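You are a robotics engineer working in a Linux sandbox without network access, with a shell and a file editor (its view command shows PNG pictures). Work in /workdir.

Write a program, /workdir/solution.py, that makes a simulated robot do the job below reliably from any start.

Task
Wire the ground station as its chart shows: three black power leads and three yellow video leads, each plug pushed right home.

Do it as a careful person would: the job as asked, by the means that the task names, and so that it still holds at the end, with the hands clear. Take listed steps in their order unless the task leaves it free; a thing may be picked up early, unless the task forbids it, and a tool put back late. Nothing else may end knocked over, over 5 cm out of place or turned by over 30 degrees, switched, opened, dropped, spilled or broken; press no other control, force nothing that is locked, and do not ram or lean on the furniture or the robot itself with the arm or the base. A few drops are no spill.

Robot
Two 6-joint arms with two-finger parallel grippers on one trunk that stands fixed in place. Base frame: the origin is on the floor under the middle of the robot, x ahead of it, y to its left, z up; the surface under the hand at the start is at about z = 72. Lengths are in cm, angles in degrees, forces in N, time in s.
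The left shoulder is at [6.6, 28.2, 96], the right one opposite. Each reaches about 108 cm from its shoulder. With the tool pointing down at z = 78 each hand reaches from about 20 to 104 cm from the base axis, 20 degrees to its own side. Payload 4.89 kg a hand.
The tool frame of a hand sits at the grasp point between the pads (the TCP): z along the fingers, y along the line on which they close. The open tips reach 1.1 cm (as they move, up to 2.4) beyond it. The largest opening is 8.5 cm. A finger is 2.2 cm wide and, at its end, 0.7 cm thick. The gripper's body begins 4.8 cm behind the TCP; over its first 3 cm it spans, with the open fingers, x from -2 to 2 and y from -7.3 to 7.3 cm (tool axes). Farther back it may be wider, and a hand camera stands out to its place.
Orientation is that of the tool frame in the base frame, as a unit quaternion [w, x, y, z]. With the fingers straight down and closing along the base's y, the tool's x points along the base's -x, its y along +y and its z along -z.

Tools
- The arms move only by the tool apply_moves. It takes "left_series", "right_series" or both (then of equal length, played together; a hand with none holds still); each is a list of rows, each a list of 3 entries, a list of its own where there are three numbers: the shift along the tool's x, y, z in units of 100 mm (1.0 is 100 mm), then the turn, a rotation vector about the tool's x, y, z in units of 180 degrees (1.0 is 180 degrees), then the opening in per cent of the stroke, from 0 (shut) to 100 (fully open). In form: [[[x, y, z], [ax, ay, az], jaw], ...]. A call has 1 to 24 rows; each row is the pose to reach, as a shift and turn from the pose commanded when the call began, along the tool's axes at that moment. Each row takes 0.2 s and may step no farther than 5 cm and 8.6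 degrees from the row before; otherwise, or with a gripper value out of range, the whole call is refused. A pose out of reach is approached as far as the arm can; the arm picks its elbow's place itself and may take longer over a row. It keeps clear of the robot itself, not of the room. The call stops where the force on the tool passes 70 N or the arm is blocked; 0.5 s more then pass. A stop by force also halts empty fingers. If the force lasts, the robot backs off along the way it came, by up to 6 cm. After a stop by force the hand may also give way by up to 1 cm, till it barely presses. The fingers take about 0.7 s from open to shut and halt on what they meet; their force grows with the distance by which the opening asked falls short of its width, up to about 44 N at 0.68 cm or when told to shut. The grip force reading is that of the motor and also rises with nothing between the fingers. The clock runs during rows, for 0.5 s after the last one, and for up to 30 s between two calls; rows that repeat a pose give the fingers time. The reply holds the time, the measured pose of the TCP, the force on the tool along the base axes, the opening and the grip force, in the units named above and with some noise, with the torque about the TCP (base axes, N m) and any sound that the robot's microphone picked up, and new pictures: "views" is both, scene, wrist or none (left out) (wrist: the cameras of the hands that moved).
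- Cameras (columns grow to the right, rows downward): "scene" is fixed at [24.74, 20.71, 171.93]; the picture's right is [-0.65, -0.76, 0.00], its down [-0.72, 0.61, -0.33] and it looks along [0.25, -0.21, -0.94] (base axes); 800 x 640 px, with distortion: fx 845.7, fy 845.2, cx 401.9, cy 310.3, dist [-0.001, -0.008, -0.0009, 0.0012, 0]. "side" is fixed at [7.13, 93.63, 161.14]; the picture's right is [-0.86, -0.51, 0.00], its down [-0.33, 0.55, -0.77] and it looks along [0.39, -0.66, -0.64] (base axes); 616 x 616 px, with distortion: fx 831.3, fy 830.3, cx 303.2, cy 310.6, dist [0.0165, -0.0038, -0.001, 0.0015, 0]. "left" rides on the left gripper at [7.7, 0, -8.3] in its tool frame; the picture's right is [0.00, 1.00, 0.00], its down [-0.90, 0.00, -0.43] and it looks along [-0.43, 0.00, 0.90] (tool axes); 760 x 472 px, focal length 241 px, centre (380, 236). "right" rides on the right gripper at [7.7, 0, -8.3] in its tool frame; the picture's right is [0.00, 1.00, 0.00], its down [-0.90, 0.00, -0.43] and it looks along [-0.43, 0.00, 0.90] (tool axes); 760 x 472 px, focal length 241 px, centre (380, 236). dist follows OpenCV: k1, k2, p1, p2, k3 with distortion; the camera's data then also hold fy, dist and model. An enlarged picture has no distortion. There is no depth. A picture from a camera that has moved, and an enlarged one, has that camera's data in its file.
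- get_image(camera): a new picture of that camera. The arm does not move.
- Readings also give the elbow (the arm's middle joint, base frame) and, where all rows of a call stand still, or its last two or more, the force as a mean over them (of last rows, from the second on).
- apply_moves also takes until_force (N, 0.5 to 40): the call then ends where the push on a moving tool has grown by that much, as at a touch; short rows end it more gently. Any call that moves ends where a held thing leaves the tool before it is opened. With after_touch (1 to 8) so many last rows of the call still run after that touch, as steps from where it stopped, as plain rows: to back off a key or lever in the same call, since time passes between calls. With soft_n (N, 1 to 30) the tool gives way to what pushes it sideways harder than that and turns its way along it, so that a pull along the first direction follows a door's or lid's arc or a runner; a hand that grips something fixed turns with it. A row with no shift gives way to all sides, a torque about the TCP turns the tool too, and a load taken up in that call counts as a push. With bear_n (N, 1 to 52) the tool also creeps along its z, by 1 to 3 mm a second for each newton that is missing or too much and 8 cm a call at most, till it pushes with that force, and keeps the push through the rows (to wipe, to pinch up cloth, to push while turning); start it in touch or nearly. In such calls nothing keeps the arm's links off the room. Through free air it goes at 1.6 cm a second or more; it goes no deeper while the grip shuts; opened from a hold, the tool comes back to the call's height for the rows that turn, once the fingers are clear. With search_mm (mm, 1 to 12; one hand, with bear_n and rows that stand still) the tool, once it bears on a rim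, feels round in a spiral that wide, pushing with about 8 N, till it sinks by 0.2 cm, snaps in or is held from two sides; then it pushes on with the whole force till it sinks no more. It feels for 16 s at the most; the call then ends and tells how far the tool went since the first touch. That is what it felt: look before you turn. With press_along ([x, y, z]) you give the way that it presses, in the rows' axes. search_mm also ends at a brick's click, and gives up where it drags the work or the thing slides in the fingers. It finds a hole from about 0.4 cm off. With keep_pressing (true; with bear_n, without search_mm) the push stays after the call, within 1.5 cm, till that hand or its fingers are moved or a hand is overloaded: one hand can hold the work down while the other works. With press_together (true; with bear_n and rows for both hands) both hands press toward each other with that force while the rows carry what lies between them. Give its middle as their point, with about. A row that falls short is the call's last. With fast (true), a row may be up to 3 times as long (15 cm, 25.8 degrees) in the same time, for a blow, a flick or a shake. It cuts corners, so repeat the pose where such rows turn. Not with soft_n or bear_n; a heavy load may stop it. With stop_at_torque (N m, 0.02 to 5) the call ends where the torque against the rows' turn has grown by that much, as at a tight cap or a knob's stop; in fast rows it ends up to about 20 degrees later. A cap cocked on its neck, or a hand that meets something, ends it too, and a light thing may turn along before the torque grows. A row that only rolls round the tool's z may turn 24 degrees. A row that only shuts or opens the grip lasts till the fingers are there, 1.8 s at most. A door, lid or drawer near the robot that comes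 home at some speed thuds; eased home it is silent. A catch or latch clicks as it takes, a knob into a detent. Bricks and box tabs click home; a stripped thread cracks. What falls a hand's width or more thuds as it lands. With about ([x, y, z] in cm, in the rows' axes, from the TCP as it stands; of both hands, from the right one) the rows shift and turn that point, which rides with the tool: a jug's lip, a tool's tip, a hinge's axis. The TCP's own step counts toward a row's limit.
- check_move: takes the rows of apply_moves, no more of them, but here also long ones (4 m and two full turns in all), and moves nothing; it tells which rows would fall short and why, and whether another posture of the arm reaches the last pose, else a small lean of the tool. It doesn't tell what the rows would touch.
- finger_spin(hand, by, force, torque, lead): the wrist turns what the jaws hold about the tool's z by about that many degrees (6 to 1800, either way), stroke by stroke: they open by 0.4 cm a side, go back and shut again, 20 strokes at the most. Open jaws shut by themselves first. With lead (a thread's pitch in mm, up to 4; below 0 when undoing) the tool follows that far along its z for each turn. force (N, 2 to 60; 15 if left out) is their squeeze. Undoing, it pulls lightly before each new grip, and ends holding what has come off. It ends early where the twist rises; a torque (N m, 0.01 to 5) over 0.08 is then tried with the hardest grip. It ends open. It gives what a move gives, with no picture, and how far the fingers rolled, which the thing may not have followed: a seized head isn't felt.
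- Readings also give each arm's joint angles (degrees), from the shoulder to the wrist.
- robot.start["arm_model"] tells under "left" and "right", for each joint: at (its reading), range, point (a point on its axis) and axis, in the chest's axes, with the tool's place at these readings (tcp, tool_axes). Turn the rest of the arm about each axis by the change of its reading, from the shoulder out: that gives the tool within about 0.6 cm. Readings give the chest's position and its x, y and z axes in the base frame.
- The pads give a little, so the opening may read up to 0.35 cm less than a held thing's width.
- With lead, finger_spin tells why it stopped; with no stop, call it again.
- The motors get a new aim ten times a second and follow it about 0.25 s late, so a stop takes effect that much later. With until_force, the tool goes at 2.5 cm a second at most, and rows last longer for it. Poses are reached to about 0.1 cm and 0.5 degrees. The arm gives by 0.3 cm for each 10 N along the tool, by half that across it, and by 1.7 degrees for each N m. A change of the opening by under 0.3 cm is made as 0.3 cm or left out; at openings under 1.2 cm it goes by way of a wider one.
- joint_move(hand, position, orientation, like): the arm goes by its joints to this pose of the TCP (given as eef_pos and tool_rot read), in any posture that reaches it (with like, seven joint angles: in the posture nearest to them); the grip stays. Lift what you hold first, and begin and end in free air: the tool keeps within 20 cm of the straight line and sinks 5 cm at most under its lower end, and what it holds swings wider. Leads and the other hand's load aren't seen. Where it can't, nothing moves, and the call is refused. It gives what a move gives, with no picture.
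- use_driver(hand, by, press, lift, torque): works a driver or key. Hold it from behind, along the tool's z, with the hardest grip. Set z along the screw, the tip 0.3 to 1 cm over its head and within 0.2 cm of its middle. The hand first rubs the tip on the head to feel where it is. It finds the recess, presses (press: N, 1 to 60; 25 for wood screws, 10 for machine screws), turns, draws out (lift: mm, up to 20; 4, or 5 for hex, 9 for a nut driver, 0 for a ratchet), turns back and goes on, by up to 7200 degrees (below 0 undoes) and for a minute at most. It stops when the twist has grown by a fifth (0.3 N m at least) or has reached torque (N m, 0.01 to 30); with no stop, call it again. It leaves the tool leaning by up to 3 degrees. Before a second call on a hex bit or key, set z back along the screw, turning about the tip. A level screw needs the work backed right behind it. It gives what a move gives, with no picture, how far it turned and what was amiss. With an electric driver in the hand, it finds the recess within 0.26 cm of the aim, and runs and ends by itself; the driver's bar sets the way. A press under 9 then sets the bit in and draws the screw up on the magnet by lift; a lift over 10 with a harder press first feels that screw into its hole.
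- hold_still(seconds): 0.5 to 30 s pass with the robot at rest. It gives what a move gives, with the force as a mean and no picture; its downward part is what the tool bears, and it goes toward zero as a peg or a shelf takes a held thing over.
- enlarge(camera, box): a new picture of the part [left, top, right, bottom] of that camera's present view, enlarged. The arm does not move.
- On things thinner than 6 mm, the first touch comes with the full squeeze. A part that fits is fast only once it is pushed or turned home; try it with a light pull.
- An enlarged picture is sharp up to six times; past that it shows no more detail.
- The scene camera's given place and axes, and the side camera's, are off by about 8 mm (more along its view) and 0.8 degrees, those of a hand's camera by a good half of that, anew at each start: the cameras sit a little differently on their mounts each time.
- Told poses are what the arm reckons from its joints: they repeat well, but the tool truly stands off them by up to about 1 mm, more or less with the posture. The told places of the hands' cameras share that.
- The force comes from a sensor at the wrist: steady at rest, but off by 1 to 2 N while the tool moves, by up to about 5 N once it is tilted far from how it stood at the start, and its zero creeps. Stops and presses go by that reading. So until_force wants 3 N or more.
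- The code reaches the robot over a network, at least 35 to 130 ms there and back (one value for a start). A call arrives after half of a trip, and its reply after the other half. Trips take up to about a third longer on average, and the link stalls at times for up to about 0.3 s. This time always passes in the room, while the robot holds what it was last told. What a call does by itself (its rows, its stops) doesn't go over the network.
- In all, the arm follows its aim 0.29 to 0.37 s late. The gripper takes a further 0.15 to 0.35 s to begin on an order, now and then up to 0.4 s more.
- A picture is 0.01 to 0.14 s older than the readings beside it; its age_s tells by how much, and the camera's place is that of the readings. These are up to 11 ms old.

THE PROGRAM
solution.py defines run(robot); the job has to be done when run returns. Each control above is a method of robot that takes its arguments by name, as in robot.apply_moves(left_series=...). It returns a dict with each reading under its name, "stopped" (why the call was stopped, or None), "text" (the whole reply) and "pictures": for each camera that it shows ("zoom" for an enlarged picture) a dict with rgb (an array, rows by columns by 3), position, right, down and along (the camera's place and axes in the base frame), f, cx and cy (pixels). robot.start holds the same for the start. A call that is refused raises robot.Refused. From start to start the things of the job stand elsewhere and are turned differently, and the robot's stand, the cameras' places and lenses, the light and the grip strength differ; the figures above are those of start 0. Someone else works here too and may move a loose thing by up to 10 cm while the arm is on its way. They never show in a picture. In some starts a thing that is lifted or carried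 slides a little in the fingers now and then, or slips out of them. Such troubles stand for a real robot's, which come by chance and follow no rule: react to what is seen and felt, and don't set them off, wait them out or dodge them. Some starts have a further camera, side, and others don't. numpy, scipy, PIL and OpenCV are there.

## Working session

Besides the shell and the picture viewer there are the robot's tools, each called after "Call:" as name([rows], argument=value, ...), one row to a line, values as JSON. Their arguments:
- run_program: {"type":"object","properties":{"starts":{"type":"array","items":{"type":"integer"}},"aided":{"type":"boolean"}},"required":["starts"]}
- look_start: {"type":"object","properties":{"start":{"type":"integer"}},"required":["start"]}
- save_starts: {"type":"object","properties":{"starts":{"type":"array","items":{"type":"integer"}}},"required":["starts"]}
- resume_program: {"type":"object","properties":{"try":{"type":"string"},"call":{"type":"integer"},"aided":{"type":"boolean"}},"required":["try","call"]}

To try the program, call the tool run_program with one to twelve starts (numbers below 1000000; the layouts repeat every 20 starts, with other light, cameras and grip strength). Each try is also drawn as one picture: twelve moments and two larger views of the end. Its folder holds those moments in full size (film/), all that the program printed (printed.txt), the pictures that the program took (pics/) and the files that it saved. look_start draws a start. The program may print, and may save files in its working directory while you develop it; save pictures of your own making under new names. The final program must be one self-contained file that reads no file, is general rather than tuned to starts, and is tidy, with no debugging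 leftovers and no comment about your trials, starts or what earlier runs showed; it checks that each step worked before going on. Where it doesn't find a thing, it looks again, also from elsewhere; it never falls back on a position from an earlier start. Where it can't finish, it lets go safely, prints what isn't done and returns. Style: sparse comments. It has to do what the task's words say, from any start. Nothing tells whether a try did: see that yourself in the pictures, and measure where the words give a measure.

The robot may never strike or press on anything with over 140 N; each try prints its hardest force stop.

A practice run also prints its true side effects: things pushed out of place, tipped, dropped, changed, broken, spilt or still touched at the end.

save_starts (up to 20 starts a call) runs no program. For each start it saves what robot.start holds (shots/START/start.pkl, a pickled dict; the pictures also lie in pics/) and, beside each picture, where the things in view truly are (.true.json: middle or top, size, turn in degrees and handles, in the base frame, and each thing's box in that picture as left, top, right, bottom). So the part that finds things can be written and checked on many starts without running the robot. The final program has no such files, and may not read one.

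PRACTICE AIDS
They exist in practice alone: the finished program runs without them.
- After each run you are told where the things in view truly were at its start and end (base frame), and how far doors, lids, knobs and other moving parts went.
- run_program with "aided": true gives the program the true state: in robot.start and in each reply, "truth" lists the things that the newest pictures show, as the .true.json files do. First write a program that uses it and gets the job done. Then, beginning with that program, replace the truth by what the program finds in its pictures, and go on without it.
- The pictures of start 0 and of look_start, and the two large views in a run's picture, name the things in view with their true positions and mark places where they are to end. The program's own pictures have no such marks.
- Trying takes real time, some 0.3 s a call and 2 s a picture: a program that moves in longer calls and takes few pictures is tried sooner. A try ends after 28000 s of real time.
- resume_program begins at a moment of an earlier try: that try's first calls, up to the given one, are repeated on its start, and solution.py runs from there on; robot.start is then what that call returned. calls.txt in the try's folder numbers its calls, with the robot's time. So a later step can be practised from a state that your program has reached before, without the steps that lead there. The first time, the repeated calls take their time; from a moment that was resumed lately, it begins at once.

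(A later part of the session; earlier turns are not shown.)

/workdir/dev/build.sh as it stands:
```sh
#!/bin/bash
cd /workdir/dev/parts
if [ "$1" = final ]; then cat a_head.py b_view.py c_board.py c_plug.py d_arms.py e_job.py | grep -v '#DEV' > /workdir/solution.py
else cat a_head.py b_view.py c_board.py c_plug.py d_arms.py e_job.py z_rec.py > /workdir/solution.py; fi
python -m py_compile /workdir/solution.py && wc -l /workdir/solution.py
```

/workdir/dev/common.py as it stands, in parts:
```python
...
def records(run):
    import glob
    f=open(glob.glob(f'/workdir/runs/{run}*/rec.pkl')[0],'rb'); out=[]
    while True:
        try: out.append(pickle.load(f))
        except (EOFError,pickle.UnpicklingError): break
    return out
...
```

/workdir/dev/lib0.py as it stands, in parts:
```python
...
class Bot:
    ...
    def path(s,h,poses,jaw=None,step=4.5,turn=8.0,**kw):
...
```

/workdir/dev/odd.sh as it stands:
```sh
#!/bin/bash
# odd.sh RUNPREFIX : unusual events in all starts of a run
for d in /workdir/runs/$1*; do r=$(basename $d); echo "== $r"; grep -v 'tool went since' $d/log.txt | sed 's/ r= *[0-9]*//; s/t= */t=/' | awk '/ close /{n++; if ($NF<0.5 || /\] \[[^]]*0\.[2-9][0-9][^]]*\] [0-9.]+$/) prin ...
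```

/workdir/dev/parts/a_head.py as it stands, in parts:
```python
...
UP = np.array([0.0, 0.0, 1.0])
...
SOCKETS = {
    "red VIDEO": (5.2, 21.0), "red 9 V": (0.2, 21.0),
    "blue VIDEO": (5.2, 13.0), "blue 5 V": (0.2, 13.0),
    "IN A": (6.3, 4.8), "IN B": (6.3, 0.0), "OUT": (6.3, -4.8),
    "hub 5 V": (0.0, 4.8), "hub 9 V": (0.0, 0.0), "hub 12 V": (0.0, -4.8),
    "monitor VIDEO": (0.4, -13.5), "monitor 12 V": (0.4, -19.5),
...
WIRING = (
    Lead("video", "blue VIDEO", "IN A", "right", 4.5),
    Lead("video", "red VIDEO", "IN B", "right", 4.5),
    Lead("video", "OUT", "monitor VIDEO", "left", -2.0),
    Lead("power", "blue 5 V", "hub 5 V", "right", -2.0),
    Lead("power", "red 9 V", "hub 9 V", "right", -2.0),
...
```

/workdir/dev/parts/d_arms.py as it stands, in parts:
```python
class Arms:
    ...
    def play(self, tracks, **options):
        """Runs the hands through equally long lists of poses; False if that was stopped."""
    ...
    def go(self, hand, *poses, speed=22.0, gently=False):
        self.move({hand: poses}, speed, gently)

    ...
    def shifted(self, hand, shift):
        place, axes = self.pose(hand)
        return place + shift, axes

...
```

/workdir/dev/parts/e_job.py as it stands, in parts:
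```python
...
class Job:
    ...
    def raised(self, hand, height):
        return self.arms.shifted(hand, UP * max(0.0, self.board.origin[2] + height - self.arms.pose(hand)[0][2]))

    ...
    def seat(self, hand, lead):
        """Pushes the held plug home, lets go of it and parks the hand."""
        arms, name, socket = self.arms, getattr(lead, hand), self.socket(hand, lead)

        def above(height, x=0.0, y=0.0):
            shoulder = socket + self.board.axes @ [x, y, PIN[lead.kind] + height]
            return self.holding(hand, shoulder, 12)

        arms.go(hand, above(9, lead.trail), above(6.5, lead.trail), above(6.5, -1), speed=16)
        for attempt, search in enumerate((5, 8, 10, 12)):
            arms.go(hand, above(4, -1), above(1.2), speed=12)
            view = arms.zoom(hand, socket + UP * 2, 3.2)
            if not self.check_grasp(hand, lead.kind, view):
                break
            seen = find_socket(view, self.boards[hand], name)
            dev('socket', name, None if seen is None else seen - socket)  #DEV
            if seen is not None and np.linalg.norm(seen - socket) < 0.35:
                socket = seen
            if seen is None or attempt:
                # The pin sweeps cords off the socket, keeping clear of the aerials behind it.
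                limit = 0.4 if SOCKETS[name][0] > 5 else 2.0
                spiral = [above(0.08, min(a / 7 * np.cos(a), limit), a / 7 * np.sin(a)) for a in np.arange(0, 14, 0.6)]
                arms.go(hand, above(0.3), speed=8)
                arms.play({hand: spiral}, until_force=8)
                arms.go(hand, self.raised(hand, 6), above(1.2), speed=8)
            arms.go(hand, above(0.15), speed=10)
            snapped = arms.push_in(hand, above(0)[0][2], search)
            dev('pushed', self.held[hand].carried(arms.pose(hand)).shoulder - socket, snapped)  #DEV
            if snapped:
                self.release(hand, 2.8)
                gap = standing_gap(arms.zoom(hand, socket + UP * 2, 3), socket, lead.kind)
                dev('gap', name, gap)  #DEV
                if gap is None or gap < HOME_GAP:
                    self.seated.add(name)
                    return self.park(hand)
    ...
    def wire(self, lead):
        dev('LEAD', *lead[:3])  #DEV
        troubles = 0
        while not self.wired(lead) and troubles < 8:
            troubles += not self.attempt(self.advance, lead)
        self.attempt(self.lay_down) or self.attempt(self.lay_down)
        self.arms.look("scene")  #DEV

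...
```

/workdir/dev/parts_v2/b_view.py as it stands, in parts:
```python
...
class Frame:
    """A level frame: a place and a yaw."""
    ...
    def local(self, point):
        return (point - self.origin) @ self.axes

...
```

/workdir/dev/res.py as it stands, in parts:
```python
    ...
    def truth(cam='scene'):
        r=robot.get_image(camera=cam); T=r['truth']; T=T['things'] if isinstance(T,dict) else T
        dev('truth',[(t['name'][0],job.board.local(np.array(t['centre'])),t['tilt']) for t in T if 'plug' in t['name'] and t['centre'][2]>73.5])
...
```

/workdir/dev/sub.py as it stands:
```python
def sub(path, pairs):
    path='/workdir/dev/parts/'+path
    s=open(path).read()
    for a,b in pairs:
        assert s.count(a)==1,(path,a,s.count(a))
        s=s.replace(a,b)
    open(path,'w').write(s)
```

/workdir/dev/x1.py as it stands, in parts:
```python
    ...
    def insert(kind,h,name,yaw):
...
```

```bash
cd /workdir && sed -i 's#/table|pinched#/\\[seat\\] stopped in row [12] /{next} / search /{next} /table|pinched#' dev/odd.sh && dev/odd.sh 020 120 | grep -A30 -E 'start(25|26|27|34)' | head -40; cat dev/sh.py; cat dev/lg.sh; dev/lg.sh 020_start39 315 375 130
```

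```text
== 020_start25
 193 t=406    [pinch] stopped in row 6 (right hand): the force on the tool changed by as much as was asked; the commande
close 12 hanging 12
== 020_start26
 227 t=481 socket OUT None
 305 t=649 socket hub 5 V None
close 12 hanging 12
== 020_start27
close 12 hanging 12
== 020_start34
 331 t=703    [rise] stopped in row 14 (left hand): the force on the tool changed by as much as was asked; the commanded
 462 t=985 socket hub 12 V None
close 12 hanging 12
== 020_start36
close 12 hanging 12
== 020_start39
 333 t=688 gap blue 5 V 0.28
 336 t=694    [draw_out] heard: pop
 338 t=694 socket blue 5 V None
 340 t=697    [seat] stopped in row 6 (left hand): the force on the tool changed by as much as was asked; the commanded 
 346 t=704 pushed [0.29 -0.13 0.39] False
 360 t=735 pushed [0.64 -0.13 0.42] False
 374 t=776 pushed [1.26 -0.32 -0.03] False
 375 t=777 TROUBLE advance the plug did not go into blue 5 V
 383 t=799    [draw_out] heard: pop
 429 t=891 socket blue 5 V None
 431 t=894    [seat] stopped in row 4 (left hand): the force on the tool changed by as much as was asked; the commanded 
 439 t=903 pushed [0.06 0.02 0.24] False
 442 t=906 socket blue 5 V None
 450 t=922 pushed [0.09 0.02 0.21] False
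 453 t=924 socket blue 5 V None
 460 t=939 pushed [0.11 -0.02 0.15] False
 463 t=942 socket blue 5 V None
 474 t=960 gap blue 5 V 0.26
 477 t=965    [draw_out] heard: pop
 477 t=965 TROUBLE advance the plug did not go into blue 5 V
 485 t=987    [draw_out] heard: pop
 533 t=1082 socket blue 5 V None
 676 t=1385 socket hub 12 V None
close 14 hanging 16
import sys; sys.path.insert(0,'dev')
from common import *
run=sys.argv[1]; cols=int(sys.argv[2]); W=int(sys.argv[3]); sel=sys.argv[4:]
R=records(run); ims=[];names=[]
for n,tag,name,kw,r in R:
    for c,p in r['pictures'].items():
        ok=False
        for s in sel:
            if s[0].isdigit():
                a,_,b=s.partition('-'); ok|=int(a)<=n<=int(b or a)
            else: ok|= s==tag or s==tag+':'+c
        if ok: ims.append(dec(p)['rgb']); names.append(f'{n} {tag} {c}')
print(names); tile(ims,cols,W,names=names)
#!/bin/bash
# lg.sh RUN from to : condensed log
awk -v a=${2:-0} -v b=${3:-99999} '$1>=a && $1<=b' /workdir/runs/$1*/log.txt | grep -v 'tool went since' | sed 's/ r= *[0-9]*//; s/t= */t=/' | cut -c1-${4:-150}
 315 t=653 pushed [-0.01 0.00 -0.07] True
 318 t=656 gap hub 5 V 0.02
 325 t=679 grasp left [-0.06 0.14 -0.09] 0.98 1.25
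 325 t=679 socket blue 5 V [0.01 0.03 0.00]
 327 t=682    [seat] stopped in row 2 (left hand): the force on the tool changed by as much as was asked; the commanded pose now l
 328 t=683    [seat] stopped in row 2 (left hand): the force on the tool changed by as much as was asked; the commanded pose now l
 329 t=685    [seat] heard: snap
 330 t=686 pushed [0.10 -0.07 0.08] True
 333 t=688 gap blue 5 V 0.28
 336 t=694    [draw_out] heard: pop
 338 t=694 grasp left [0.06 0.09 0.10] 0.97 1.25
 338 t=694 socket blue 5 V None
 340 t=697    [seat] stopped in row 6 (left hand): the force on the tool changed by as much as was asked; the commanded pose now l
 343 t=700    [seat] stopped in row 2 (left hand): the force on the tool changed by as much as was asked; the commanded pose now l
 344 t=702    [seat] stopped in row 2 (left hand): the force on the tool changed by as much as was asked; the commanded pose now l
 346 t=704 pushed [0.29 -0.13 0.39] False
 349 t=707 grasp left [0.01 0.16 0.01] 0.98 1.20
 349 t=707 socket blue 5 V [-0.04 -0.01 0.00]
 354 t=719    [seat] stopped in row 2 (left hand): the force on the tool changed by as much as was asked; the commanded pose now l
 355 t=720    [seat] stopped in row 2 (left hand): the force on the tool changed by as much as was asked; the commanded pose now l
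 356 t=721    [seat] stopped in row 2 (left hand): the force on the tool changed by as much as was asked; the commanded pose now l
 357 t=723    [seat] stopped in row 2 (left hand): the force on the tool changed by as much as was asked; the commanded pose now l
 357 t=723 search -0.16
 360 t=735 pushed [0.64 -0.13 0.42] False
 363 t=738 grasp left [-0.08 0.10 -0.14] 0.99 1.20
 363 t=738 socket blue 5 V [0.01 -0.03 0.00]
 368 t=750    [seat] stopped in row 2 (left hand): the force on the tool changed by as much as was asked; the commanded pose now l
 369 t=751    [seat] stopped in row 2 (left hand): the force on the tool changed by as much as was asked; the commanded pose now l
 370 t=752    [seat] stopped in row 2 (left hand): the force on the tool changed by as much as was asked; the commanded pose now l
 371 t=753    [seat] stopped in row 2 (left hand): the force on the tool changed by as much as was asked; the commanded pose now l
 371 t=753 search -0.04
 374 t=776 pushed [1.26 -0.32 -0.03] False
 375 t=777 TROUBLE advance the plug did not go into blue 5 V
```

```bash
cd /workdir && python dev/sh.py 020_start39 3 560 325 333 338 349 363 429 442 474 533
```

```text
['325 seat zoom', '333 seat zoom', '338 seat zoom', '349 seat zoom', '363 seat zoom', '429 seat zoom', '442 seat zoom', '474 seat zoom', '533 seat zoom']
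```

View /workdir/dev/m0.png

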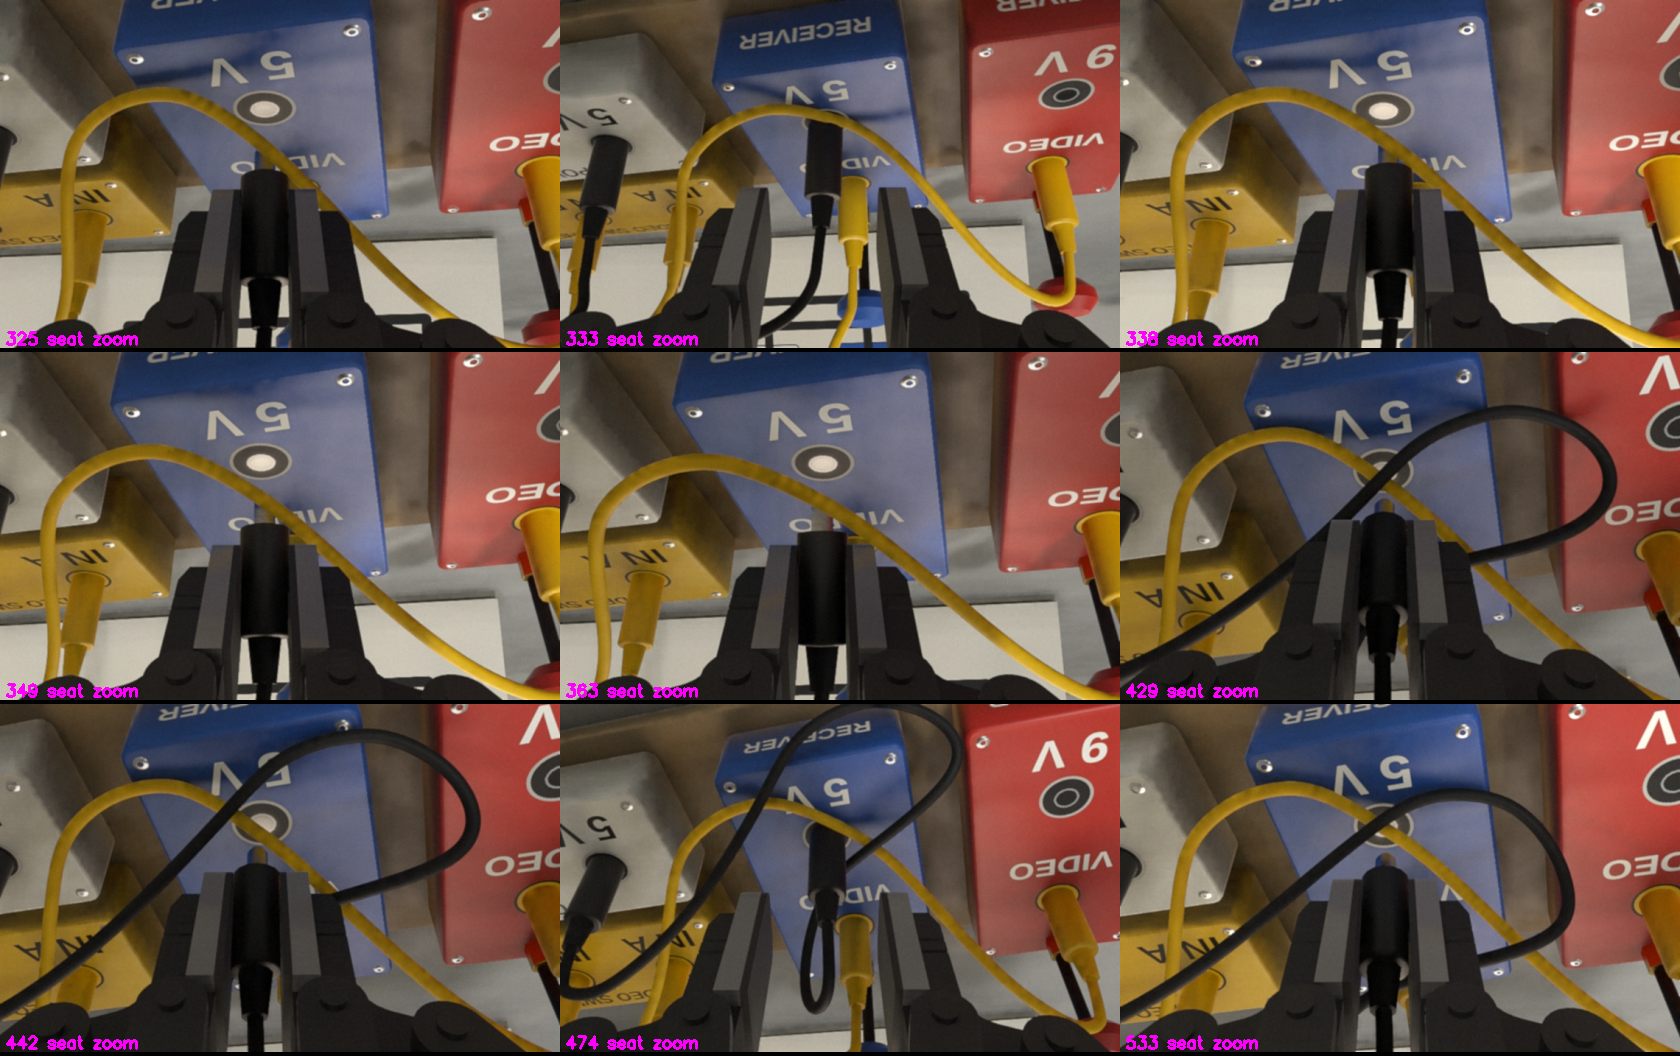

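```bash
cd /workdir && cat dev/common.py dev/res.py dev/parts/z_rec.py dev/tr.py; ls dev
```

```text
import pickle, json, numpy as np, cv2
def load(s): return pickle.load(open(f'/workdir/shots/{s}/start.pkl','rb'))
def proj(p,P):
    P=np.asarray(P,float); d=P-np.asarray(p['position'])
    z=d@np.asarray(p['along']); x=(d@np.asarray(p['right']))/z; y=(d@np.asarray(p['down']))/z
    if p.get('dist') is not None:
        k1,k2,p1,p2,k3=p['dist']; r2=x*x+y*y; k=1+k1*r2+k2*r2*r2+k3*r2**3
        x,y=x*k+2*p1*x*y+p2*(r2+2*x*x), y*k+p1*(r2+2*y*y)+2*p2*x*y
    return np.stack([x*p['f']+p['cx'],y*p.get('fy',p['f'])+p['cy']],-1)
def ortho(p,x0,x1,y0,y1,z,res):
    xs=np.arange(x1,x0,-res); ys=np.arange(y1,y0,-res)
    X,Y=np.meshgrid(xs,ys,indexing='ij')
    uv=proj(p,np.stack([X,Y,np.full_like(X,z)],-1)).astype(np.float32)
    return cv2.remap(p['rgb'],uv[...,0],uv[...,1],cv2.INTER_CUBIC)
def things(s):
    out=[]
    for c in ('scene','side','left','right'):
        try: t=json.load(open(f'/workdir/shots/{s}/pics/000_{c}.true.json'))['things']
        except FileNotFoundError: continue
        for a in t:
            if not any(b['name']==a['name'] and b['centre']==a['centre'] for b in out): out.append(a)
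    return out
def loadpic(path):
    p=json.load(open(path[:-4]+'.json')); p['rgb']=cv2.imread(path)[:,:,::-1].copy()
    for k in('position','right','down','along'): p[k]=np.array(p[k])
    return p
def records(run):
    import glob
    f=open(glob.glob(f'/workdir/runs/{run}*/rec.pkl')[0],'rb'); out=[]
    while True:
        try: out.append(pickle.load(f))
        except (EOFError,pickle.UnpicklingError): break
    return out
def dec(p): return {**p,'rgb':cv2.imdecode(p['rgb'],1)}
def true_things(r):
    t=r.get('truth') or []
    return t['things'] if isinstance(t,dict) else t
def tile(ims,cols,W,H=None,names=None,out='/workdir/dev/m0.png'):
    H=H or int(W*0.63); o=[]
    for k,im in enumerate(ims):
        im=np.clip(im,0,255).astype(np.uint8)
        if im.ndim==2: im=np.dstack([im]*3)
        s=min(W/im.shape[1],H/im.shape[0]); im=cv2.resize(im,None,fx=s,fy=s,interpolation=cv2.INTER_AREA)[:H,:W,::-1]
        c=np.zeros((H,W,3),np.uint8); c[:im.shape[0],:im.shape[1]]=im
        if names: cv2.putText(c,str(names[k]),(5,H-8),0,0.55,(255,0,255),2)
        o.append(c)
    while len(o)%cols: o.append(np.zeros_like(o[0]))
    cv2.imwrite(out,np.vstack([np.hstack(o[i:i+cols]) for i in range(0,len(o),cols)]))
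def draw(view,plugs,outline,im=None,col=(255,0,255)):
    im=view.rgb.copy() if im is None else im
    for p in plugs:
        pts,_=outline(p.shoulder[None],p.axis[None],view.place)
        for q in view.project(pts[0]): cv2.circle(im,(int(round(q[0]*8)),int(round(q[1]*8))),int(8*max(1,view.focal[0]/500)),col,-1,cv2.LINE_AA,3)
        q=view.project(p.at(1.5)); cv2.putText(im,'%.2f'%p.score,(int(q[0]),int(q[1])),0,0.5,col,1)
    return im
import sys; sys.path.insert(0,'dev')
from common import *
import os
run,snip=sys.argv[1:3]
os.system('dev/build.sh')
cal=[r[3] for r in records(run) if r[2]=='note:cal'][-1]
s=open('solution.py').read()
s+=f'''

def run(robot):
    robot=Rec(robot); job=Job(robot); arms=job.arms
    arms.mount={{h:np.array(v) for h,v in { {h:v.tolist() for h,v in cal['mount'].items()} }.items()}}
    job.boards={{h:Frame(*v) for h,v in { {h:(v[0].tolist(),v[1]) for h,v in cal['boards'].items()} }.items()}}
    job.board=job.boards['right']
    note('cal', mount=arms.mount, boards={{h: (b.origin, b.yaw) for h, b in job.boards.items()}})
    for h in HANDS:
        if arms.width(h)<1.5: arms.opening[h]=0
    def truth(cam='scene'):
        r=robot.get_image(camera=cam); T=r['truth']; T=T['things'] if isinstance(T,dict) else T
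        dev('truth',[(t['name'][0],job.board.local(np.array(t['centre'])),t['tilt']) for t in T if 'plug' in t['name'] and t['centre'][2]>73.5])
    def experiment():
'''+''.join('        '+l for l in open(snip))+'''
    try: experiment()
    except Trouble as t: dev('TROUBLE',t)
'''
open('solution.py','w').write(s)


import pickle as _pk, time as _time, sys as _sys
_REC=[None]; _T0=_time.time()
def _fmt(v):
    if isinstance(v,np.ndarray): return '['+' '.join('%.2f'%x for x in v.ravel())+']'
    if isinstance(v,(float,np.floating)): return '%.2f'%v
    if isinstance(v,(list,tuple)): return '('+', '.join(_fmt(x) for x in v)+')'
    return str(v)
def dev(*a):
    r=_REC[0]; r.log.write('%4d t=%5.0f r=%4.0f '%(r.n,r.t,_time.time()-_T0)+' '.join(_fmt(v) for v in a)+'\n'); r.log.flush()
def note(name,**kw): _REC[0].note(name,**kw)
class Rec:
    def __init__(s, robot):
        _REC[0]=s; s.r=robot; s.start=robot.start; s.Refused=robot.Refused; s.n=0; s.t=0; s.tag=''; s.f=open('rec.pkl','wb'); s.log=open('log.txt','w'); s.put('start',{},robot.start)
    def put(s,name,kw,r):
        d={k:v for k,v in r.items() if k!='pictures'}
        d['pictures']={c:{**p,'rgb':cv2.imencode('.jpg',np.asarray(p['rgb']),[cv2.IMWRITE_JPEG_QUALITY,97,cv2.IMWRITE_JPEG_SAMPLING_FACTOR,cv2.IMWRITE_JPEG_SAMPLING_FACTOR_444])[1]} for c,p in r.get('pictures',{}).items()}
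        _pk.dump((s.n,s.tag,name,kw,d),s.f); s.f.flush()
    def note(s,name,**kw): _pk.dump((s.n,s.tag,'note:'+name,kw,{'pictures':{}}),s.f); s.f.flush()
    def __getattr__(s,name):
        fn=getattr(s.r,name)
        def call(**kw):
            f=_sys._getframe(1); tag=''
            while f and not tag:
                if type(f.f_locals.get('self')).__name__=='Job': tag=f.f_code.co_name
                f=f.f_back
            s.tag=tag
            r=fn(**kw); s.n+=1; s.t=r.get('t',s.t); s.put(name,kw,r)
            extra=[l for l in r['text'].split('\n') if not l.startswith(('left_','right_','chest','t:','left joints','right joints')) and l.strip()]
            if extra and name not in('get_image','enlarge'): dev('   [%s]'%tag,' | '.join(e.replace('; the commanded pose is now the measured one','')[:110] for e in extra))
            return r
        return call
import sys; sys.path.insert(0,'dev')
from common import *
exec(''.join(open('dev/parts/'+f).read() for f in('a_head.py','b_view.py')))
R=records(sys.argv[1]); cal=[r[3] for r in R if r[2]=='note:cal'][-1]; B=Frame(*cal['boards']['left']); a,b=int(sys.argv[2]),int(sys.argv[3])
for n,tag,name,kw,r in R:
    if a<=n<=b and r['pictures']:
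        print(n,tag,[(t['name'][0],B.local(np.array(t['centre'])).round(1).tolist(),t.get('tilt')) for t in true_things(r) if 'plug' in t['name'] and t['centre'][2]>73.2 and not 76.5<t['centre'][2]<76.9])
build.sh
c_plug_old.py
charts.py
common.py
e1.py
eg.py
eg2.py
eh.py
ev.py
fin.py
lg.sh
lib0.py
m0.png
m1.png
m2.png
m3.png
m4.png
mo.py
mont.py
mont2.py
mont3.py
odd.sh
parts
parts_v1
parts_v2
res.py
sh.py
sub.py
t1.py
t2.py
t3.py
t4.py
t5.py
t6.py
t7.py
t8.py
t9.py
tr.py
tri.py
x1.py
x2.py
```

```bash
cd /workdir && cat > dev/fo.py <<'E'
import sys; sys.path.insert(0,'dev')
from common import *
exec(''.join(open('dev/parts/'+f).read() for f in('a_head.py','b_view.py')))
R=records(sys.argv[1]); cal=[r[3] for r in R if r[2]=='note:cal'][-1]; h=sys.argv[2]; B=Frame(*cal['boards'][h]); a,b=int(sys.argv[3]),int(sys.argv[4])
for n,tag,name,kw,r in R:
    if a<=n<=b and h+'_eef_pos' in r:
        print(n,tag,name,{k:(len(v) if 'series' in k else v) for k,v in kw.items() if k not in('press_along','box','camera')},B.local(np.array(r[h+'_eef_pos'])).round(2),np.round(r[h+'_force'],1),r[h+'_gripper_width'],str(r.get('stopped'))[:18])
E
python dev/fo.py 020_start39 left 323 375; python dev/fo.py 020_start39 left 428 440
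```

```text
323 seat apply_moves {'left_series': 19} [-1.79 13.11 10.49] [-2.4  0.6 -0.2] 1.25 None
324 seat apply_moves {'left_series': 4} [-0.78 13.13  5.17] [-2.5  0.2  0.8] 1.25 None
326 seat apply_moves {'left_series': 1} [-0.8  13.1   4.03] [-1.9 -0.1  1.4] 1.25 None
327 seat apply_moves {'left_series': 2, 'until_force': 7} [-0.82 13.07  3.81] [-1.5  0.2  3. ] 1.25 stopped in row 2 (
328 seat apply_moves {'left_series': 2, 'until_force': 7} [-0.85 13.09  3.65] [-1.2  0.1 -0.8] 1.25 stopped in row 2 (
329 seat apply_moves {'left_series': 6, 'bear_n': 36} [-0.74 13.03  3.07] [-4.7  0.8 33.7] 1.25 None
330 seat apply_moves {'left_series': 1} [-0.72 13.03  3.07] [-2.8  0.3 22.4] 1.25 None
331 release apply_moves {'left_series': 1} [-0.72 13.04  3.  ] [-1.8  0.5  0.3] 2.8 None
332 release apply_moves {'left_series': 2} [-3.65 13.69  6.61] [-1.1  0.3  0.1] 2.8 None
334 draw_out apply_moves {'left_series': 5} [-0.7  13.19  3.48] [-1.7  0.5  0.5] 2.8 None
335 draw_out apply_moves {'left_series': 1} [-0.71 13.11  3.51] [-1.8 -2.7  0.4] 1.25 None
336 draw_out apply_moves {'left_series': 6} [-0.65 13.28  6.37] [-1.8  0.2 -0.2] 1.25 None
337 seat apply_moves {'left_series': 1} [-0.69 13.23  5.22] [-1.5  0.2  0.8] 1.25 None
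339 seat apply_moves {'left_series': 1} [-0.74 13.14  4.5 ] [-1.7  0.   0.3] 1.25 None
340 seat apply_moves {'left_series': 24, 'until_force': 8} [-0.85 13.31  4.16] [-1.8  0.2 -0.2] 1.25 stopped in row 6 (
341 seat apply_moves {'left_series': 1} [-0.88 13.21  5.33] [-1.9  0.3 -0.3] 1.25 None
342 seat apply_moves {'left_series': 1} [-0.7  13.1   4.29] [-1.9  0.2  0.2] 1.25 None
343 seat apply_moves {'left_series': 2, 'until_force': 7} [-0.73 13.1   4.06] [-2.6 -0.2  1.9] 1.25 stopped in row 2 (
344 seat apply_moves {'left_series': 2, 'until_force': 7} [-0.7  13.1   3.87] [-1.2 -0.6 -1.7] 1.2 stopped in row 2 (
345 seat apply_moves {'left_series': 6, 'bear_n': 36} [-0.53 13.03  3.62] [-4.7 -0.1 33.4] 1.2 None
346 seat apply_moves {'left_series': 1} [-0.5  13.04  3.62] [-2.2 -1.9 22.8] 1.2 None
347 seat apply_moves {'left_series': 4} [-0.65 13.12  5.23] [-1.3  0.6 -1. ] 1.2 None
348 seat apply_moves {'left_series': 1} [-0.72 13.13  5.32] [-1.6  0.  -0.1] 1.2 None
350 seat apply_moves {'left_series': 1} [-0.77 13.07  4.42] [-2.  -0.1  0.8] 1.2 None
351 seat apply_moves {'left_series': 24, 'until_force': 8} [-0.08 14.91  4.07] [-1.3  0.4  0.1] 1.2 None
352 seat apply_moves {'left_series': 3} [-0.86 13.07  5.29] [-1.6  0.7  0.1] 1.2 None
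353 seat apply_moves {'left_series': 1} [-0.7  13.1   4.16] [-1.2  0.3  0.3] 1.2 None
354 seat apply_moves {'left_series': 2, 'until_force': 7} [-0.55 13.04  4.06] [ 1.9 -1.1  1.3] 1.2 stopped in row 2 (
355 seat apply_moves {'left_series': 2, 'until_force': 7} [-0.55 13.04  3.91] [ 0.8 -0.6  1.8] 1.2 stopped in row 2 (
356 seat apply_moves {'left_series': 2, 'until_force': 7} [-0.54 13.04  3.89] [ 1.4 -1.4  1.5] 1.2 stopped in row 2 (
357 seat apply_moves {'left_series': 2, 'until_force': 7} [-0.55 13.04  3.88] [ 1.4 -0.9  1.8] 1.2 stopped in row 2 (
358 seat apply_moves {'left_series': 6, 'bear_n': 36, 'search_mm': 10} [-0.43 13.14  3.8 ] [-1.3  0.6  3.6] 1.2 stopped in row 6 (
359 seat apply_moves {'left_series': 6, 'bear_n': 36} [-0.22 13.07  3.54] [-2.4  1.2 34.8] 1.2 None
360 seat apply_moves {'left_series': 1} [-0.2  13.07  3.54] [ 0.3 -0.3 22.9] 1.2 None
361 seat apply_moves {'left_series': 4} [-0.38 13.13  5.39] [-1.7  0.2  0.1] 1.2 None
362 seat apply_moves {'left_series': 1} [-0.7  13.08  5.29] [-1.4  0.4  0.2] 1.2 None
364 seat apply_moves {'left_series': 1} [-0.81 13.1   4.11] [-1.7  0.2  0.9] 1.2 None
365 seat apply_moves {'left_series': 24, 'until_force': 8} [-0.09 14.95  3.98] [-1.   0.   0.5] 1.2 None
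366 seat apply_moves {'left_series': 3} [-0.78 13.16  5.06] [-1.8  1.   0.2] 1.2 None
367 seat apply_moves {'left_series': 1} [-0.75 13.01  4.03] [-1.3  0.3  0.2] 1.2 None
368 seat apply_moves {'left_series': 2, 'until_force': 7} [-0.73 13.04  3.83] [-1.2  0.1  0.6] 1.2 stopped in row 2 (
369 seat apply_moves {'left_series': 2, 'until_force': 7} [-0.75 13.04  3.83] [-0.9  0.3  0.9] 1.2 stopped in row 2 (
370 seat apply_moves {'left_series': 2, 'until_force': 7} [-0.76 13.04  3.83] [-1.2  0.3  1.7] 1.2 stopped in row 2 (
371 seat apply_moves {'left_series': 2, 'until_force': 7} [-0.75 13.07  3.83] [-1.2 -0.1  1.4] 1.2 stopped in row 2 (
372 seat apply_moves {'left_series': 6, 'bear_n': 36, 'search_mm': 12} [ 0.19 12.81  3.05] [-1.8  1.6 26.9] 1.2 None
373 seat apply_moves {'left_series': 6, 'bear_n': 36} [ 0.26 12.8   2.88] [ 0.1  0.5 34. ] 1.2 None
374 seat apply_moves {'left_series': 1} [ 0.29 12.79  2.87] [ 1.1 -0.3 21.2] 1.2 None
375 seat apply_moves {'left_series': 5} [ 0.11 12.87  5.45] [-1.8  0.5 -0.1] 1.2 None
428 seat apply_moves {'left_series': 4} [-0.35 13.    5.12] [-0.6  0.6  0.5] 1.2 None
430 seat apply_moves {'left_series': 1} [-0.23 12.91  4.17] [-0.6  0.6  0.7] 1.2 None
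431 seat apply_moves {'left_series': 24, 'until_force': 8} [-0.35 13.02  4.03] [-2.5 -0.2  3.4] 1.2 stopped in row 4 (
432 seat apply_moves {'left_series': 1} [-0.27 13.01  4.92] [-0.5  0.7 -0.1] 1.2 None
433 seat apply_moves {'left_series': 1} [-0.28 12.95  4.02] [-0.5  0.6  0.9] 1.2 None
434 seat apply_moves {'left_series': 2, 'until_force': 7} [-0.33 12.96  4.  ] [-3.6  1.3  1.3] 1.2 stopped in row 2 (
435 seat apply_moves {'left_series': 2, 'until_force': 7} [-0.31 12.96  4.02] [-0.3  0.5  0.7] 1.2 stopped in row 2 (
436 seat apply_moves {'left_series': 2, 'until_force': 7} [-0.31 12.97  3.63] [ 0.   0.7 -0.3] 1.2 stopped in row 2 (
437 seat apply_moves {'left_series': 2, 'until_force': 7} [-0.31 12.97  3.59] [ 0.2  0.5 -0.3] 1.2 stopped in row 2 (
438 seat apply_moves {'left_series': 6, 'bear_n': 36} [-0.3  12.97  3.17] [-8.7  3.4 34. ] 1.2 None
439 seat apply_moves {'left_series': 1} [-0.29 12.97  3.18] [-6.2  2.4 22.6] 1.2 None
440 seat apply_moves {'left_series': 4} [-0.26 12.96  5.4 ] [-0.2  0.8 -0.5] 1.2 None
```

```bash
cd /workdir && python dev/sh.py 020_start20 3 560 319 326 331 345 359 405-420; dev/lg.sh 020_start20 315 420 100 | grep -v 'stopped in'
```

```text
['319 seat zoom', '326 seat zoom', '331 seat zoom', '345 seat zoom', '359 seat zoom', '411 seat zoom', '416 wire scene', '419 choose_plug zoom']
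 319 t=665 grasp left [-0.01 -0.09 -0.01] 0.96 1.24
 319 t=665 socket blue 5 V [0.03 0.01 0.00]
 322 t=669    [seat] heard: snap
 323 t=670 pushed [0.16 -0.07 0.10] True
 326 t=673 gap blue 5 V 0.28
 329 t=678    [draw_out] heard: pop
 331 t=679 grasp left [0.07 -0.01 0.12] 0.80 1.20
 331 t=679 socket blue 5 V [0.02 -0.00 0.00]
 339 t=689 search -0.20
 342 t=700 pushed [0.32 0.03 0.45] False
 345 t=703 grasp left [-0.01 -0.10 -0.02] 0.99 1.20
 345 t=703 socket blue 5 V [-0.04 -0.00 0.00]
 353 t=718 search 0.01
 356 t=730 pushed [0.68 -0.15 0.31] False
 359 t=732 grasp left [-0.20 -0.11 -0.34] 0.83 1.20
 359 t=732 TROUBLE advance the plug did not go into blue 5 V
 367 t=754    [draw_out] heard: pop
 379 t=778 hanging left [-17.08 0.10 3.10] [-0.27 -0.15 -0.95] (0.97, 0.97, 0.90)
 381 t=780 close slant 36.31 toward 0.31 [0.91] [-0.02 -0.01 -0.00] 0.93
 384 t=783 grasp left [-0.01 -0.03 -0.02] 0.99 1.20
 390 t=796 grasp right [-0.01 0.09 -0.01] 0.94 1.24
 390 t=796 socket hub 5 V [0.03 0.01 0.00]
 393 t=800    [seat] heard: snap
 394 t=801 pushed [0.01 0.02 -0.14] True
 397 t=804 gap hub 5 V -0.02
 404 t=827 grasp left [0.02 -0.09 0.02] 0.97 1.20
 404 t=827 socket blue 5 V [0.02 0.01 0.00]
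 407 t=831    [seat] heard: snap
 408 t=832 pushed [0.10 -0.04 -0.10] True
 411 t=835 gap blue 5 V -0.04
 416 t=850 LEAD power red 9 V hub 9 V
 419 t=860 table ((1.00, 0.87, [-16.91 2.30]), (1.00, 0.86, [-13.77 3.04]), (0.73, 0.69, [-8.83 6.80
```

View /workdir/dev/m0.png

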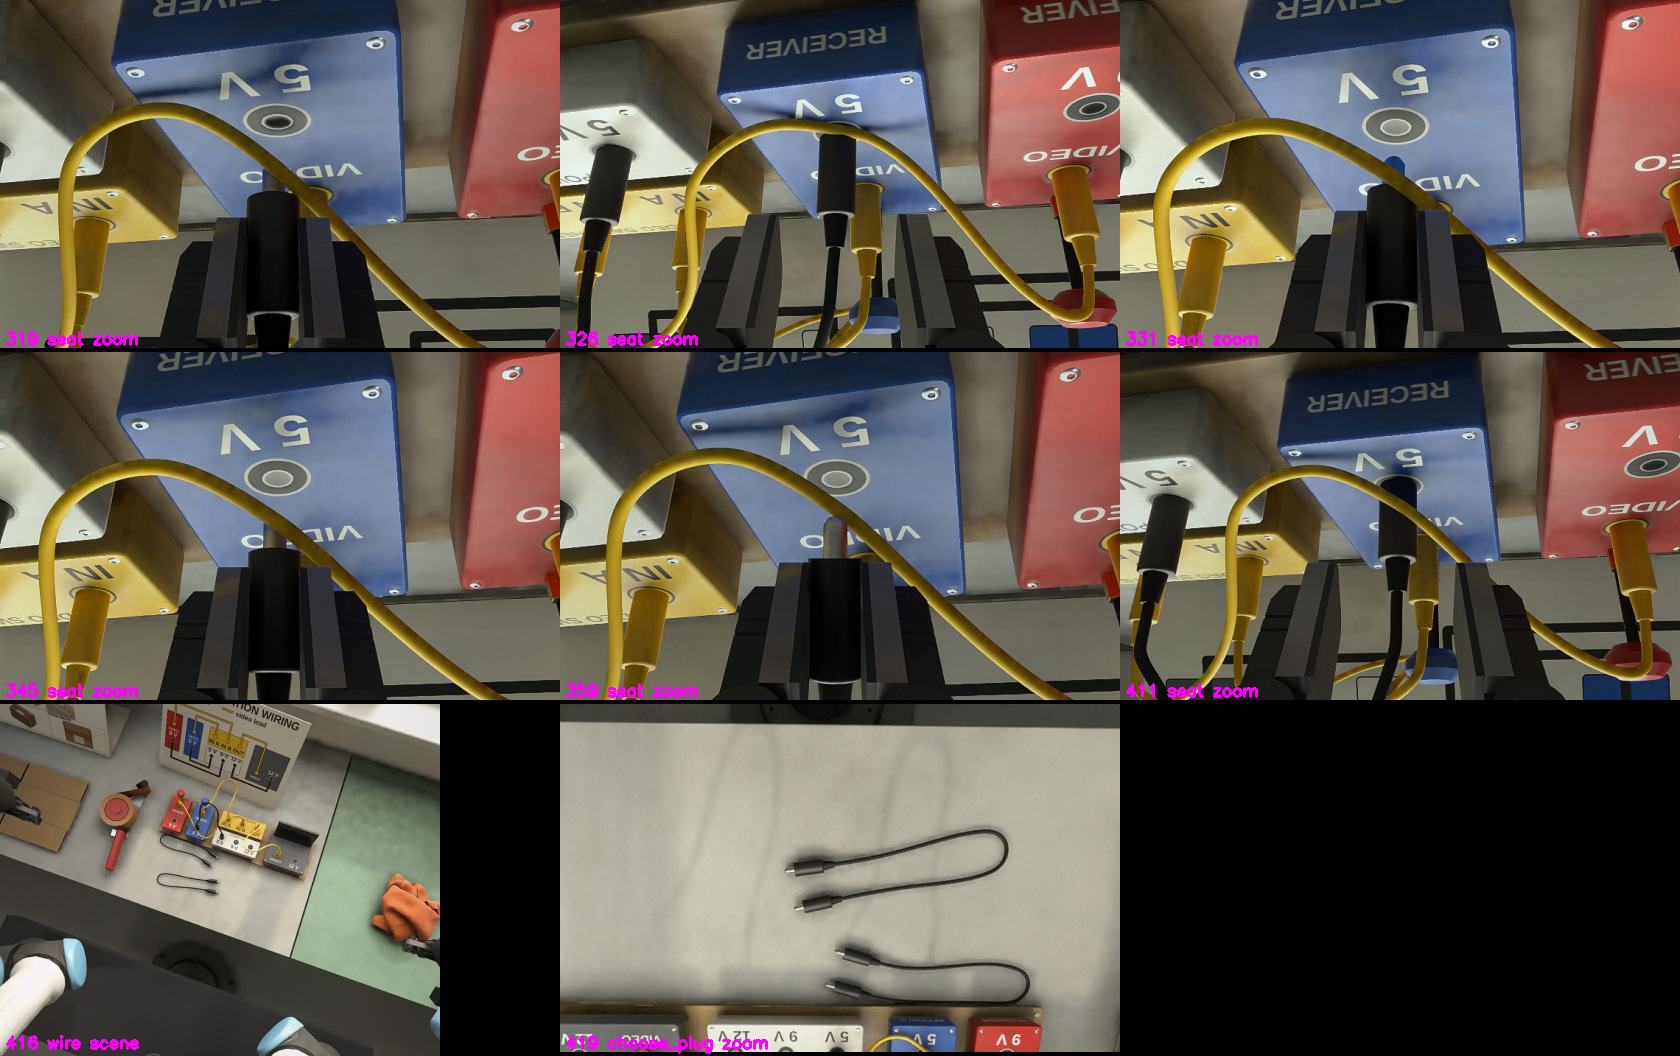

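```bash
cd /workdir/dev && python - <<'E'
from sub import sub
sub('e_job.py',[('''            if seen is None or attempt:
                # The pin sweeps cords off the socket, keeping clear of the aerials behind it.
                limit = 0.4 if SOCKETS[name][0] > 5 else 2.0
                spiral = [above(0.08, min(a / 7 * np.cos(a), limit), a / 7 * np.sin(a)) for a in np.arange(0, 14, 0.6)]
                arms.go(hand, above(0.3), speed=8)
                arms.play({hand: spiral}, until_force=8)
                arms.go(hand, self.raised(hand, 6), above(1.2), speed=8)
            arms.go(hand, above(0.15), speed=10)
''','''            if seen is None or attempt:
                sweep(1.8, 0.1)
            else:
                sweep(1.3, 0.25)
'''),
('''        arms.go(hand, above(9, lead.trail), above(6.5, lead.trail), above(6.5, -1), speed=16)
''','''        def sweep(reach, height):
            """Circles over the socket, clear of the aerials, so that no cord stays under the plug."""
            angle = np.arange(0, 13, 0.6)
            radius = np.minimum(angle / 6, 1) * reach
            x = np.minimum(radius * np.cos(angle), 0.4 if SOCKETS[name][0] > 5 else reach)
            way = [above(*p) for p in zip(np.maximum(0.6 - angle / 8, height), x, radius * np.sin(angle))]
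            if not arms.play({hand: way}, until_force=5):
                arms.go(hand, arms.shifted(hand, 0.2 * UP))
            arms.go(hand, above(0.25), speed=4)

        arms.go(hand, above(9, lead.trail), above(6.5, lead.trail), above(6.5, -1), speed=16)
''')])
E
cd /workdir; grep -h 'LEAD power blue' runs/020_start39/log.txt runs/020_start20/log.txt runs/020_start19/log.txt; sed -n '260,266p' runs/020_start39/calls.txt | cut -c1-100
cat > dev/x3.py <<'E'
for l in WIRING[:3]: job.seated |= {l.left,l.right}
job.wire(WIRING[3])
truth()
E
python dev/res.py 020_start39 dev/x3.py
```

```text
 261 t=  545 r= 703 LEAD power blue 5 V hub 5 V
 255 t=  532 r= 671 LEAD power blue 5 V hub 5 V
 276 t=  586 r= 768 LEAD power blue 5 V hub 5 V
260 544.8 s apply_moves
261 544.9 s get_image
262 551.0 s apply_moves
263 554.8 s apply_moves
264 554.9 s enlarge
265 561.1 s apply_moves
266 565.6 s apply_moves
1209 /workdir/solution.py
```

Call:
resume_program(try="020_start39", call=261, aided=true)

```text
start 39: the program ran to its end; ended at 720 s after 81 calls; force stops 0; side effects: none; picture: runs/021_start39/film.png
truly, at the start (base frame, cm): power lead middle [44.3, 14.5, 72.2]; power plug middle [45.3, 4.2, 72.6], turned 5.0 degrees; power plug middle [48.6, 5.1, 72.6], turned -5.0 degrees; power lead middle [51.6, 21.4, 72.3]; power plug middle [52.9, 11.1, 72.6], turned -99.0 degrees; power plug middle [56.2, 12.1, 72.6], turned 8.0 degrees; power lead middle [58.2, 12.1, 72.2]; power plug middle [56.8, 1.6, 72.6], turned -149.0 degrees; power plug middle [60.0, 2.8, 72.6], turned -19.0 degrees; video lead middle [44.7, -20.0, 72.3]; video plug middle [45.2, -9.4, 72.6], turned -60.0 degrees; video plug middle [48.5, -10.1, 72.6], turned -159.0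 degrees; video lead middle [55.5, -19.0, 72.3]; video plug middle [52.9, -8.7, 72.6], turned -68.0 degrees; video plug middle [56.3, -8.4, 72.6], turned -101.0 degrees; video lead middle [61.5, -16.0, 72.3]
truly, at the end (base frame, cm): power lead middle [74.9, 11.6, 82.5]; power plug middle [70.7, 12.5, 76.8], turned -71.0 degrees; power plug middle [70.4, 4.3, 76.8], turned 129.0 degrees; power lead middle [51.6, 21.4, 72.3]; power plug middle [52.9, 11.1, 72.6], turned -99.0 degrees; power plug middle [56.2, 12.1, 72.6], turned 6.0 degrees; power lead middle [58.1, 12.1, 72.2]; power plug middle [56.7, 1.6, 72.6], turned -154.0 degrees; power plug middle [60.0, 2.8, 72.6], turned -5.0 degrees; video lead middle [79.0, 8.0, 86.2]; video plug middle [75.6, 12.5, 76.6], turned 68.0 degrees; video plug middle [76.7, 4.3, 76.6], turned -90.0 degrees; video lead middle [72.6, 10.1, 78.9]; video plug middle [75.6, 20.5, 76.6], turned 103.0 degrees; video plug middle [76.7, -0.5, 76.6], turned -119.0 degrees; video lead middle [70.1, -6.6, 82.2]
```

```bash
cd /workdir; d=$(ls -d runs/* | tail -1); echo $d; dev/lg.sh $(basename $d) 0 999 130; python dev/res.py 020_start20 dev/x3.py
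```

```text
runs/021_start39
   0 t=0 LEAD power blue 5 V hub 5 V
   3 t=555 table ((1.00, 0.85, [-21.72 5.61]), (1.00, 0.84, [-17.40 11.61]), (1.00, 0.83, [-10.41 3.31]), (1.00, 0.83, [-13.64 2.1
   6 t=567 table ((1.00, 0.84, [-21.72 5.54]), (1.00, 0.81, [-24.99 4.65]))
  10 t=573 pinched right [-21.72 5.54 -2.80] 1.25
  22 t=604 hanging left [-15.93 1.14 2.46] [-0.10 -0.04 -0.99] (0.98, 0.97, 0.96)
  24 t=606 close slant 37.11 toward 1.11 [0.89] [-0.01 -0.01 0.00] 0.89
  27 t=609 grasp left [0.00 0.15 0.00] 0.98 1.25
  38 t=629 hanging right [-14.33 0.49 2.99] [-0.15 -0.05 -0.99] (0.99, 0.98, 0.94)
  40 t=632 close slant 43.19 toward 7.19 [0.96] [-0.01 0.02 0.02] 0.95
  43 t=634 grasp right [-0.02 -0.07 -0.02] 0.99 1.20
  49 t=647 grasp right [-0.00 -0.02 -0.00] 0.99 1.20
  49 t=647 socket hub 5 V [0.02 -0.00 0.00]
  52 t=657    [seat] stopped in row 2 (right hand): the force on the tool changed by as much as was asked; the commanded pose now 
  53 t=658    [seat] stopped in row 2 (right hand): the force on the tool changed by as much as was asked; the commanded pose now 
  54 t=660    [seat] heard: snap
  55 t=661 pushed [0.01 0.02 -0.04] True
  58 t=664 gap hub 5 V -0.04
  65 t=687 grasp left [-0.03 0.18 -0.04] 0.97 1.25
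  65 t=687 socket blue 5 V [-0.00 0.02 0.00]
  68 t=696    [seat] stopped in row 2 (left hand): the force on the tool changed by as much as was asked; the commanded pose now l
  69 t=698    [seat] stopped in row 2 (left hand): the force on the tool changed by as much as was asked; the commanded pose now l
  70 t=699    [seat] stopped in row 2 (left hand): the force on the tool changed by as much as was asked; the commanded pose now l
  71 t=701    [seat] heard: snap
  72 t=702 pushed [0.04 0.01 -0.01] True
  75 t=705 gap blue 5 V -0.14
  81 t=720 truth ((p, [0.23 13.01 1.29], 2), (p, [-0.08 4.81 1.29], 0), (v, [5.13 13.00 1.09], 0), (v, [6.22 4.79 1.09], 0), (v, [
1209 /workdir/solution.py
```

Call:
resume_program(try="020_start20", call=255, aided=true)

```text
start 20: the program ran to its end; ended at 706 s after 81 calls; force stops 0; side effects: none; picture: runs/022_start20/film.png
truly, at the start (base frame, cm): power lead middle [39.0, 26.1, 72.3]; power plug middle [36.0, 16.2, 72.6], turned -159.0 degrees; power plug middle [39.1, 15.6, 72.6], turned -118.0 degrees; power lead middle [43.0, 12.2, 72.3]; power plug middle [43.3, 1.8, 72.6], turned -128.0 degrees; power plug middle [46.7, 2.5, 72.6], turned -30.0 degrees; power lead middle [54.3, 15.9, 72.2]; power plug middle [51.5, 6.2, 72.6], turned -103.0 degrees; power plug middle [54.8, 5.3, 72.6], turned -38.0 degrees; video lead middle [37.5, -11.2, 72.3]; video plug middle [35.3, -0.8, 72.6], turned -31.0 degrees; video plug middle [38.7, -0.6, 72.6], turned -143.0 degrees; video lead middle [43.7, -15.7, 72.3]; video plug middle [43.4, -5.1, 72.6], turned -42.0 degrees; video plug middle [46.8, -5.5, 72.6], turned -154.0 degrees; video lead middle [53.3, -12.7, 72.2]
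truly, at the end (base frame, cm): power lead middle [61.0, 7.4, 86.7]; power plug middle [60.4, 4.3, 76.8], turned 102.0 degrees; power plug middle [60.6, 12.5, 76.8], turned -80.0 degrees; power lead middle [43.2, 12.2, 72.3]; power plug middle [43.4, 1.7, 72.6], turned -146.0 degrees; power plug middle [46.6, 2.5, 72.6], turned -119.0 degrees; power lead middle [54.3, 15.9, 72.2]; power plug middle [51.5, 6.2, 72.6], turned -103.0 degrees; power plug middle [54.8, 5.3, 72.6], turned -38.0 degrees; video lead middle [71.9, 7.8, 80.1]; video plug middle [66.7, 4.3, 76.6], turned -115.0 degrees; video plug middle [65.6, 12.5, 76.6], turned 57.0 degrees; video lead middle [62.6, 10.2, 79.0]; video plug middle [65.6, 20.5, 76.6], turned 102.0 degrees; video plug middle [66.7, -0.5, 76.6], turned -118.0 degrees; video lead middle [60.6, -7.3, 84.9]
```

```bash
cd /workdir; d=$(ls -d runs/* | tail -1); echo $d; dev/lg.sh $(basename $d) 0 999 130
```

```text
runs/022_start20
   0 t=0 LEAD power blue 5 V hub 5 V
   3 t=542 table ((1.00, 0.90, [-24.30 16.75]), (1.00, 0.86, [-16.99 2.39]), (1.00, 0.84, [-13.78 3.04]), (0.87, 0.80, [-21.21 16.
   6 t=551 table ((0.94, 0.79, [-24.31 16.83]), (-0.11, 0.46, [-21.70 16.96]))
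  10 t=557 pinched right [-24.31 16.83 -2.80] 1.24
  23 t=590 hanging left [-14.93 0.78 2.36] [-0.02 -0.02 -1.00] (0.97, 0.97, 0.91)
  25 t=592 close slant 35.67 toward -0.33 [0.87] [-0.02 -0.04 0.05] 0.85
  28 t=595 grasp left [-0.03 -0.05 -0.05] 0.99 1.24
  39 t=616 hanging right [-15.68 0.44 3.25] [-0.14 -0.08 -0.99] (0.98, 0.95, 0.83)
  41 t=618 close slant 44.00 toward 8.05 [0.80] [0.02 0.03 0.07] 0.73
  44 t=620 grasp right [0.00 0.11 0.00] 0.48 1.24
  50 t=633 grasp right [0.00 0.09 0.00] 1.00 1.24
  50 t=633 socket hub 5 V [0.06 0.04 0.00]
  53 t=643    [seat] stopped in row 2 (right hand): the force on the tool changed by as much as was asked; the commanded pose now 
  54 t=644    [seat] stopped in row 2 (right hand): the force on the tool changed by as much as was asked; the commanded pose now 
  55 t=646    [seat] heard: snap
  56 t=647 pushed [0.07 0.01 -0.03] True
  59 t=650 gap hub 5 V -0.06
  66 t=673 grasp left [0.01 -0.09 0.01] 0.97 1.24
  66 t=673 socket blue 5 V None
  69 t=684    [seat] stopped in row 2 (left hand): the force on the tool changed by as much as was asked; the commanded pose now l
  70 t=685    [seat] stopped in row 2 (left hand): the force on the tool changed by as much as was asked; the commanded pose now l
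  71 t=687    [seat] heard: snap
  72 t=688 pushed [0.07 -0.02 -0.09] True
  75 t=691 gap blue 5 V -0.28
  81 t=706 truth ((p, [0.06 4.72 1.26], 0), (p, [0.30 12.92 1.26], 0), (v, [6.36 4.69 1.06], 0), (v, [5.30 12.89 1.06], 1), (v, [5
```

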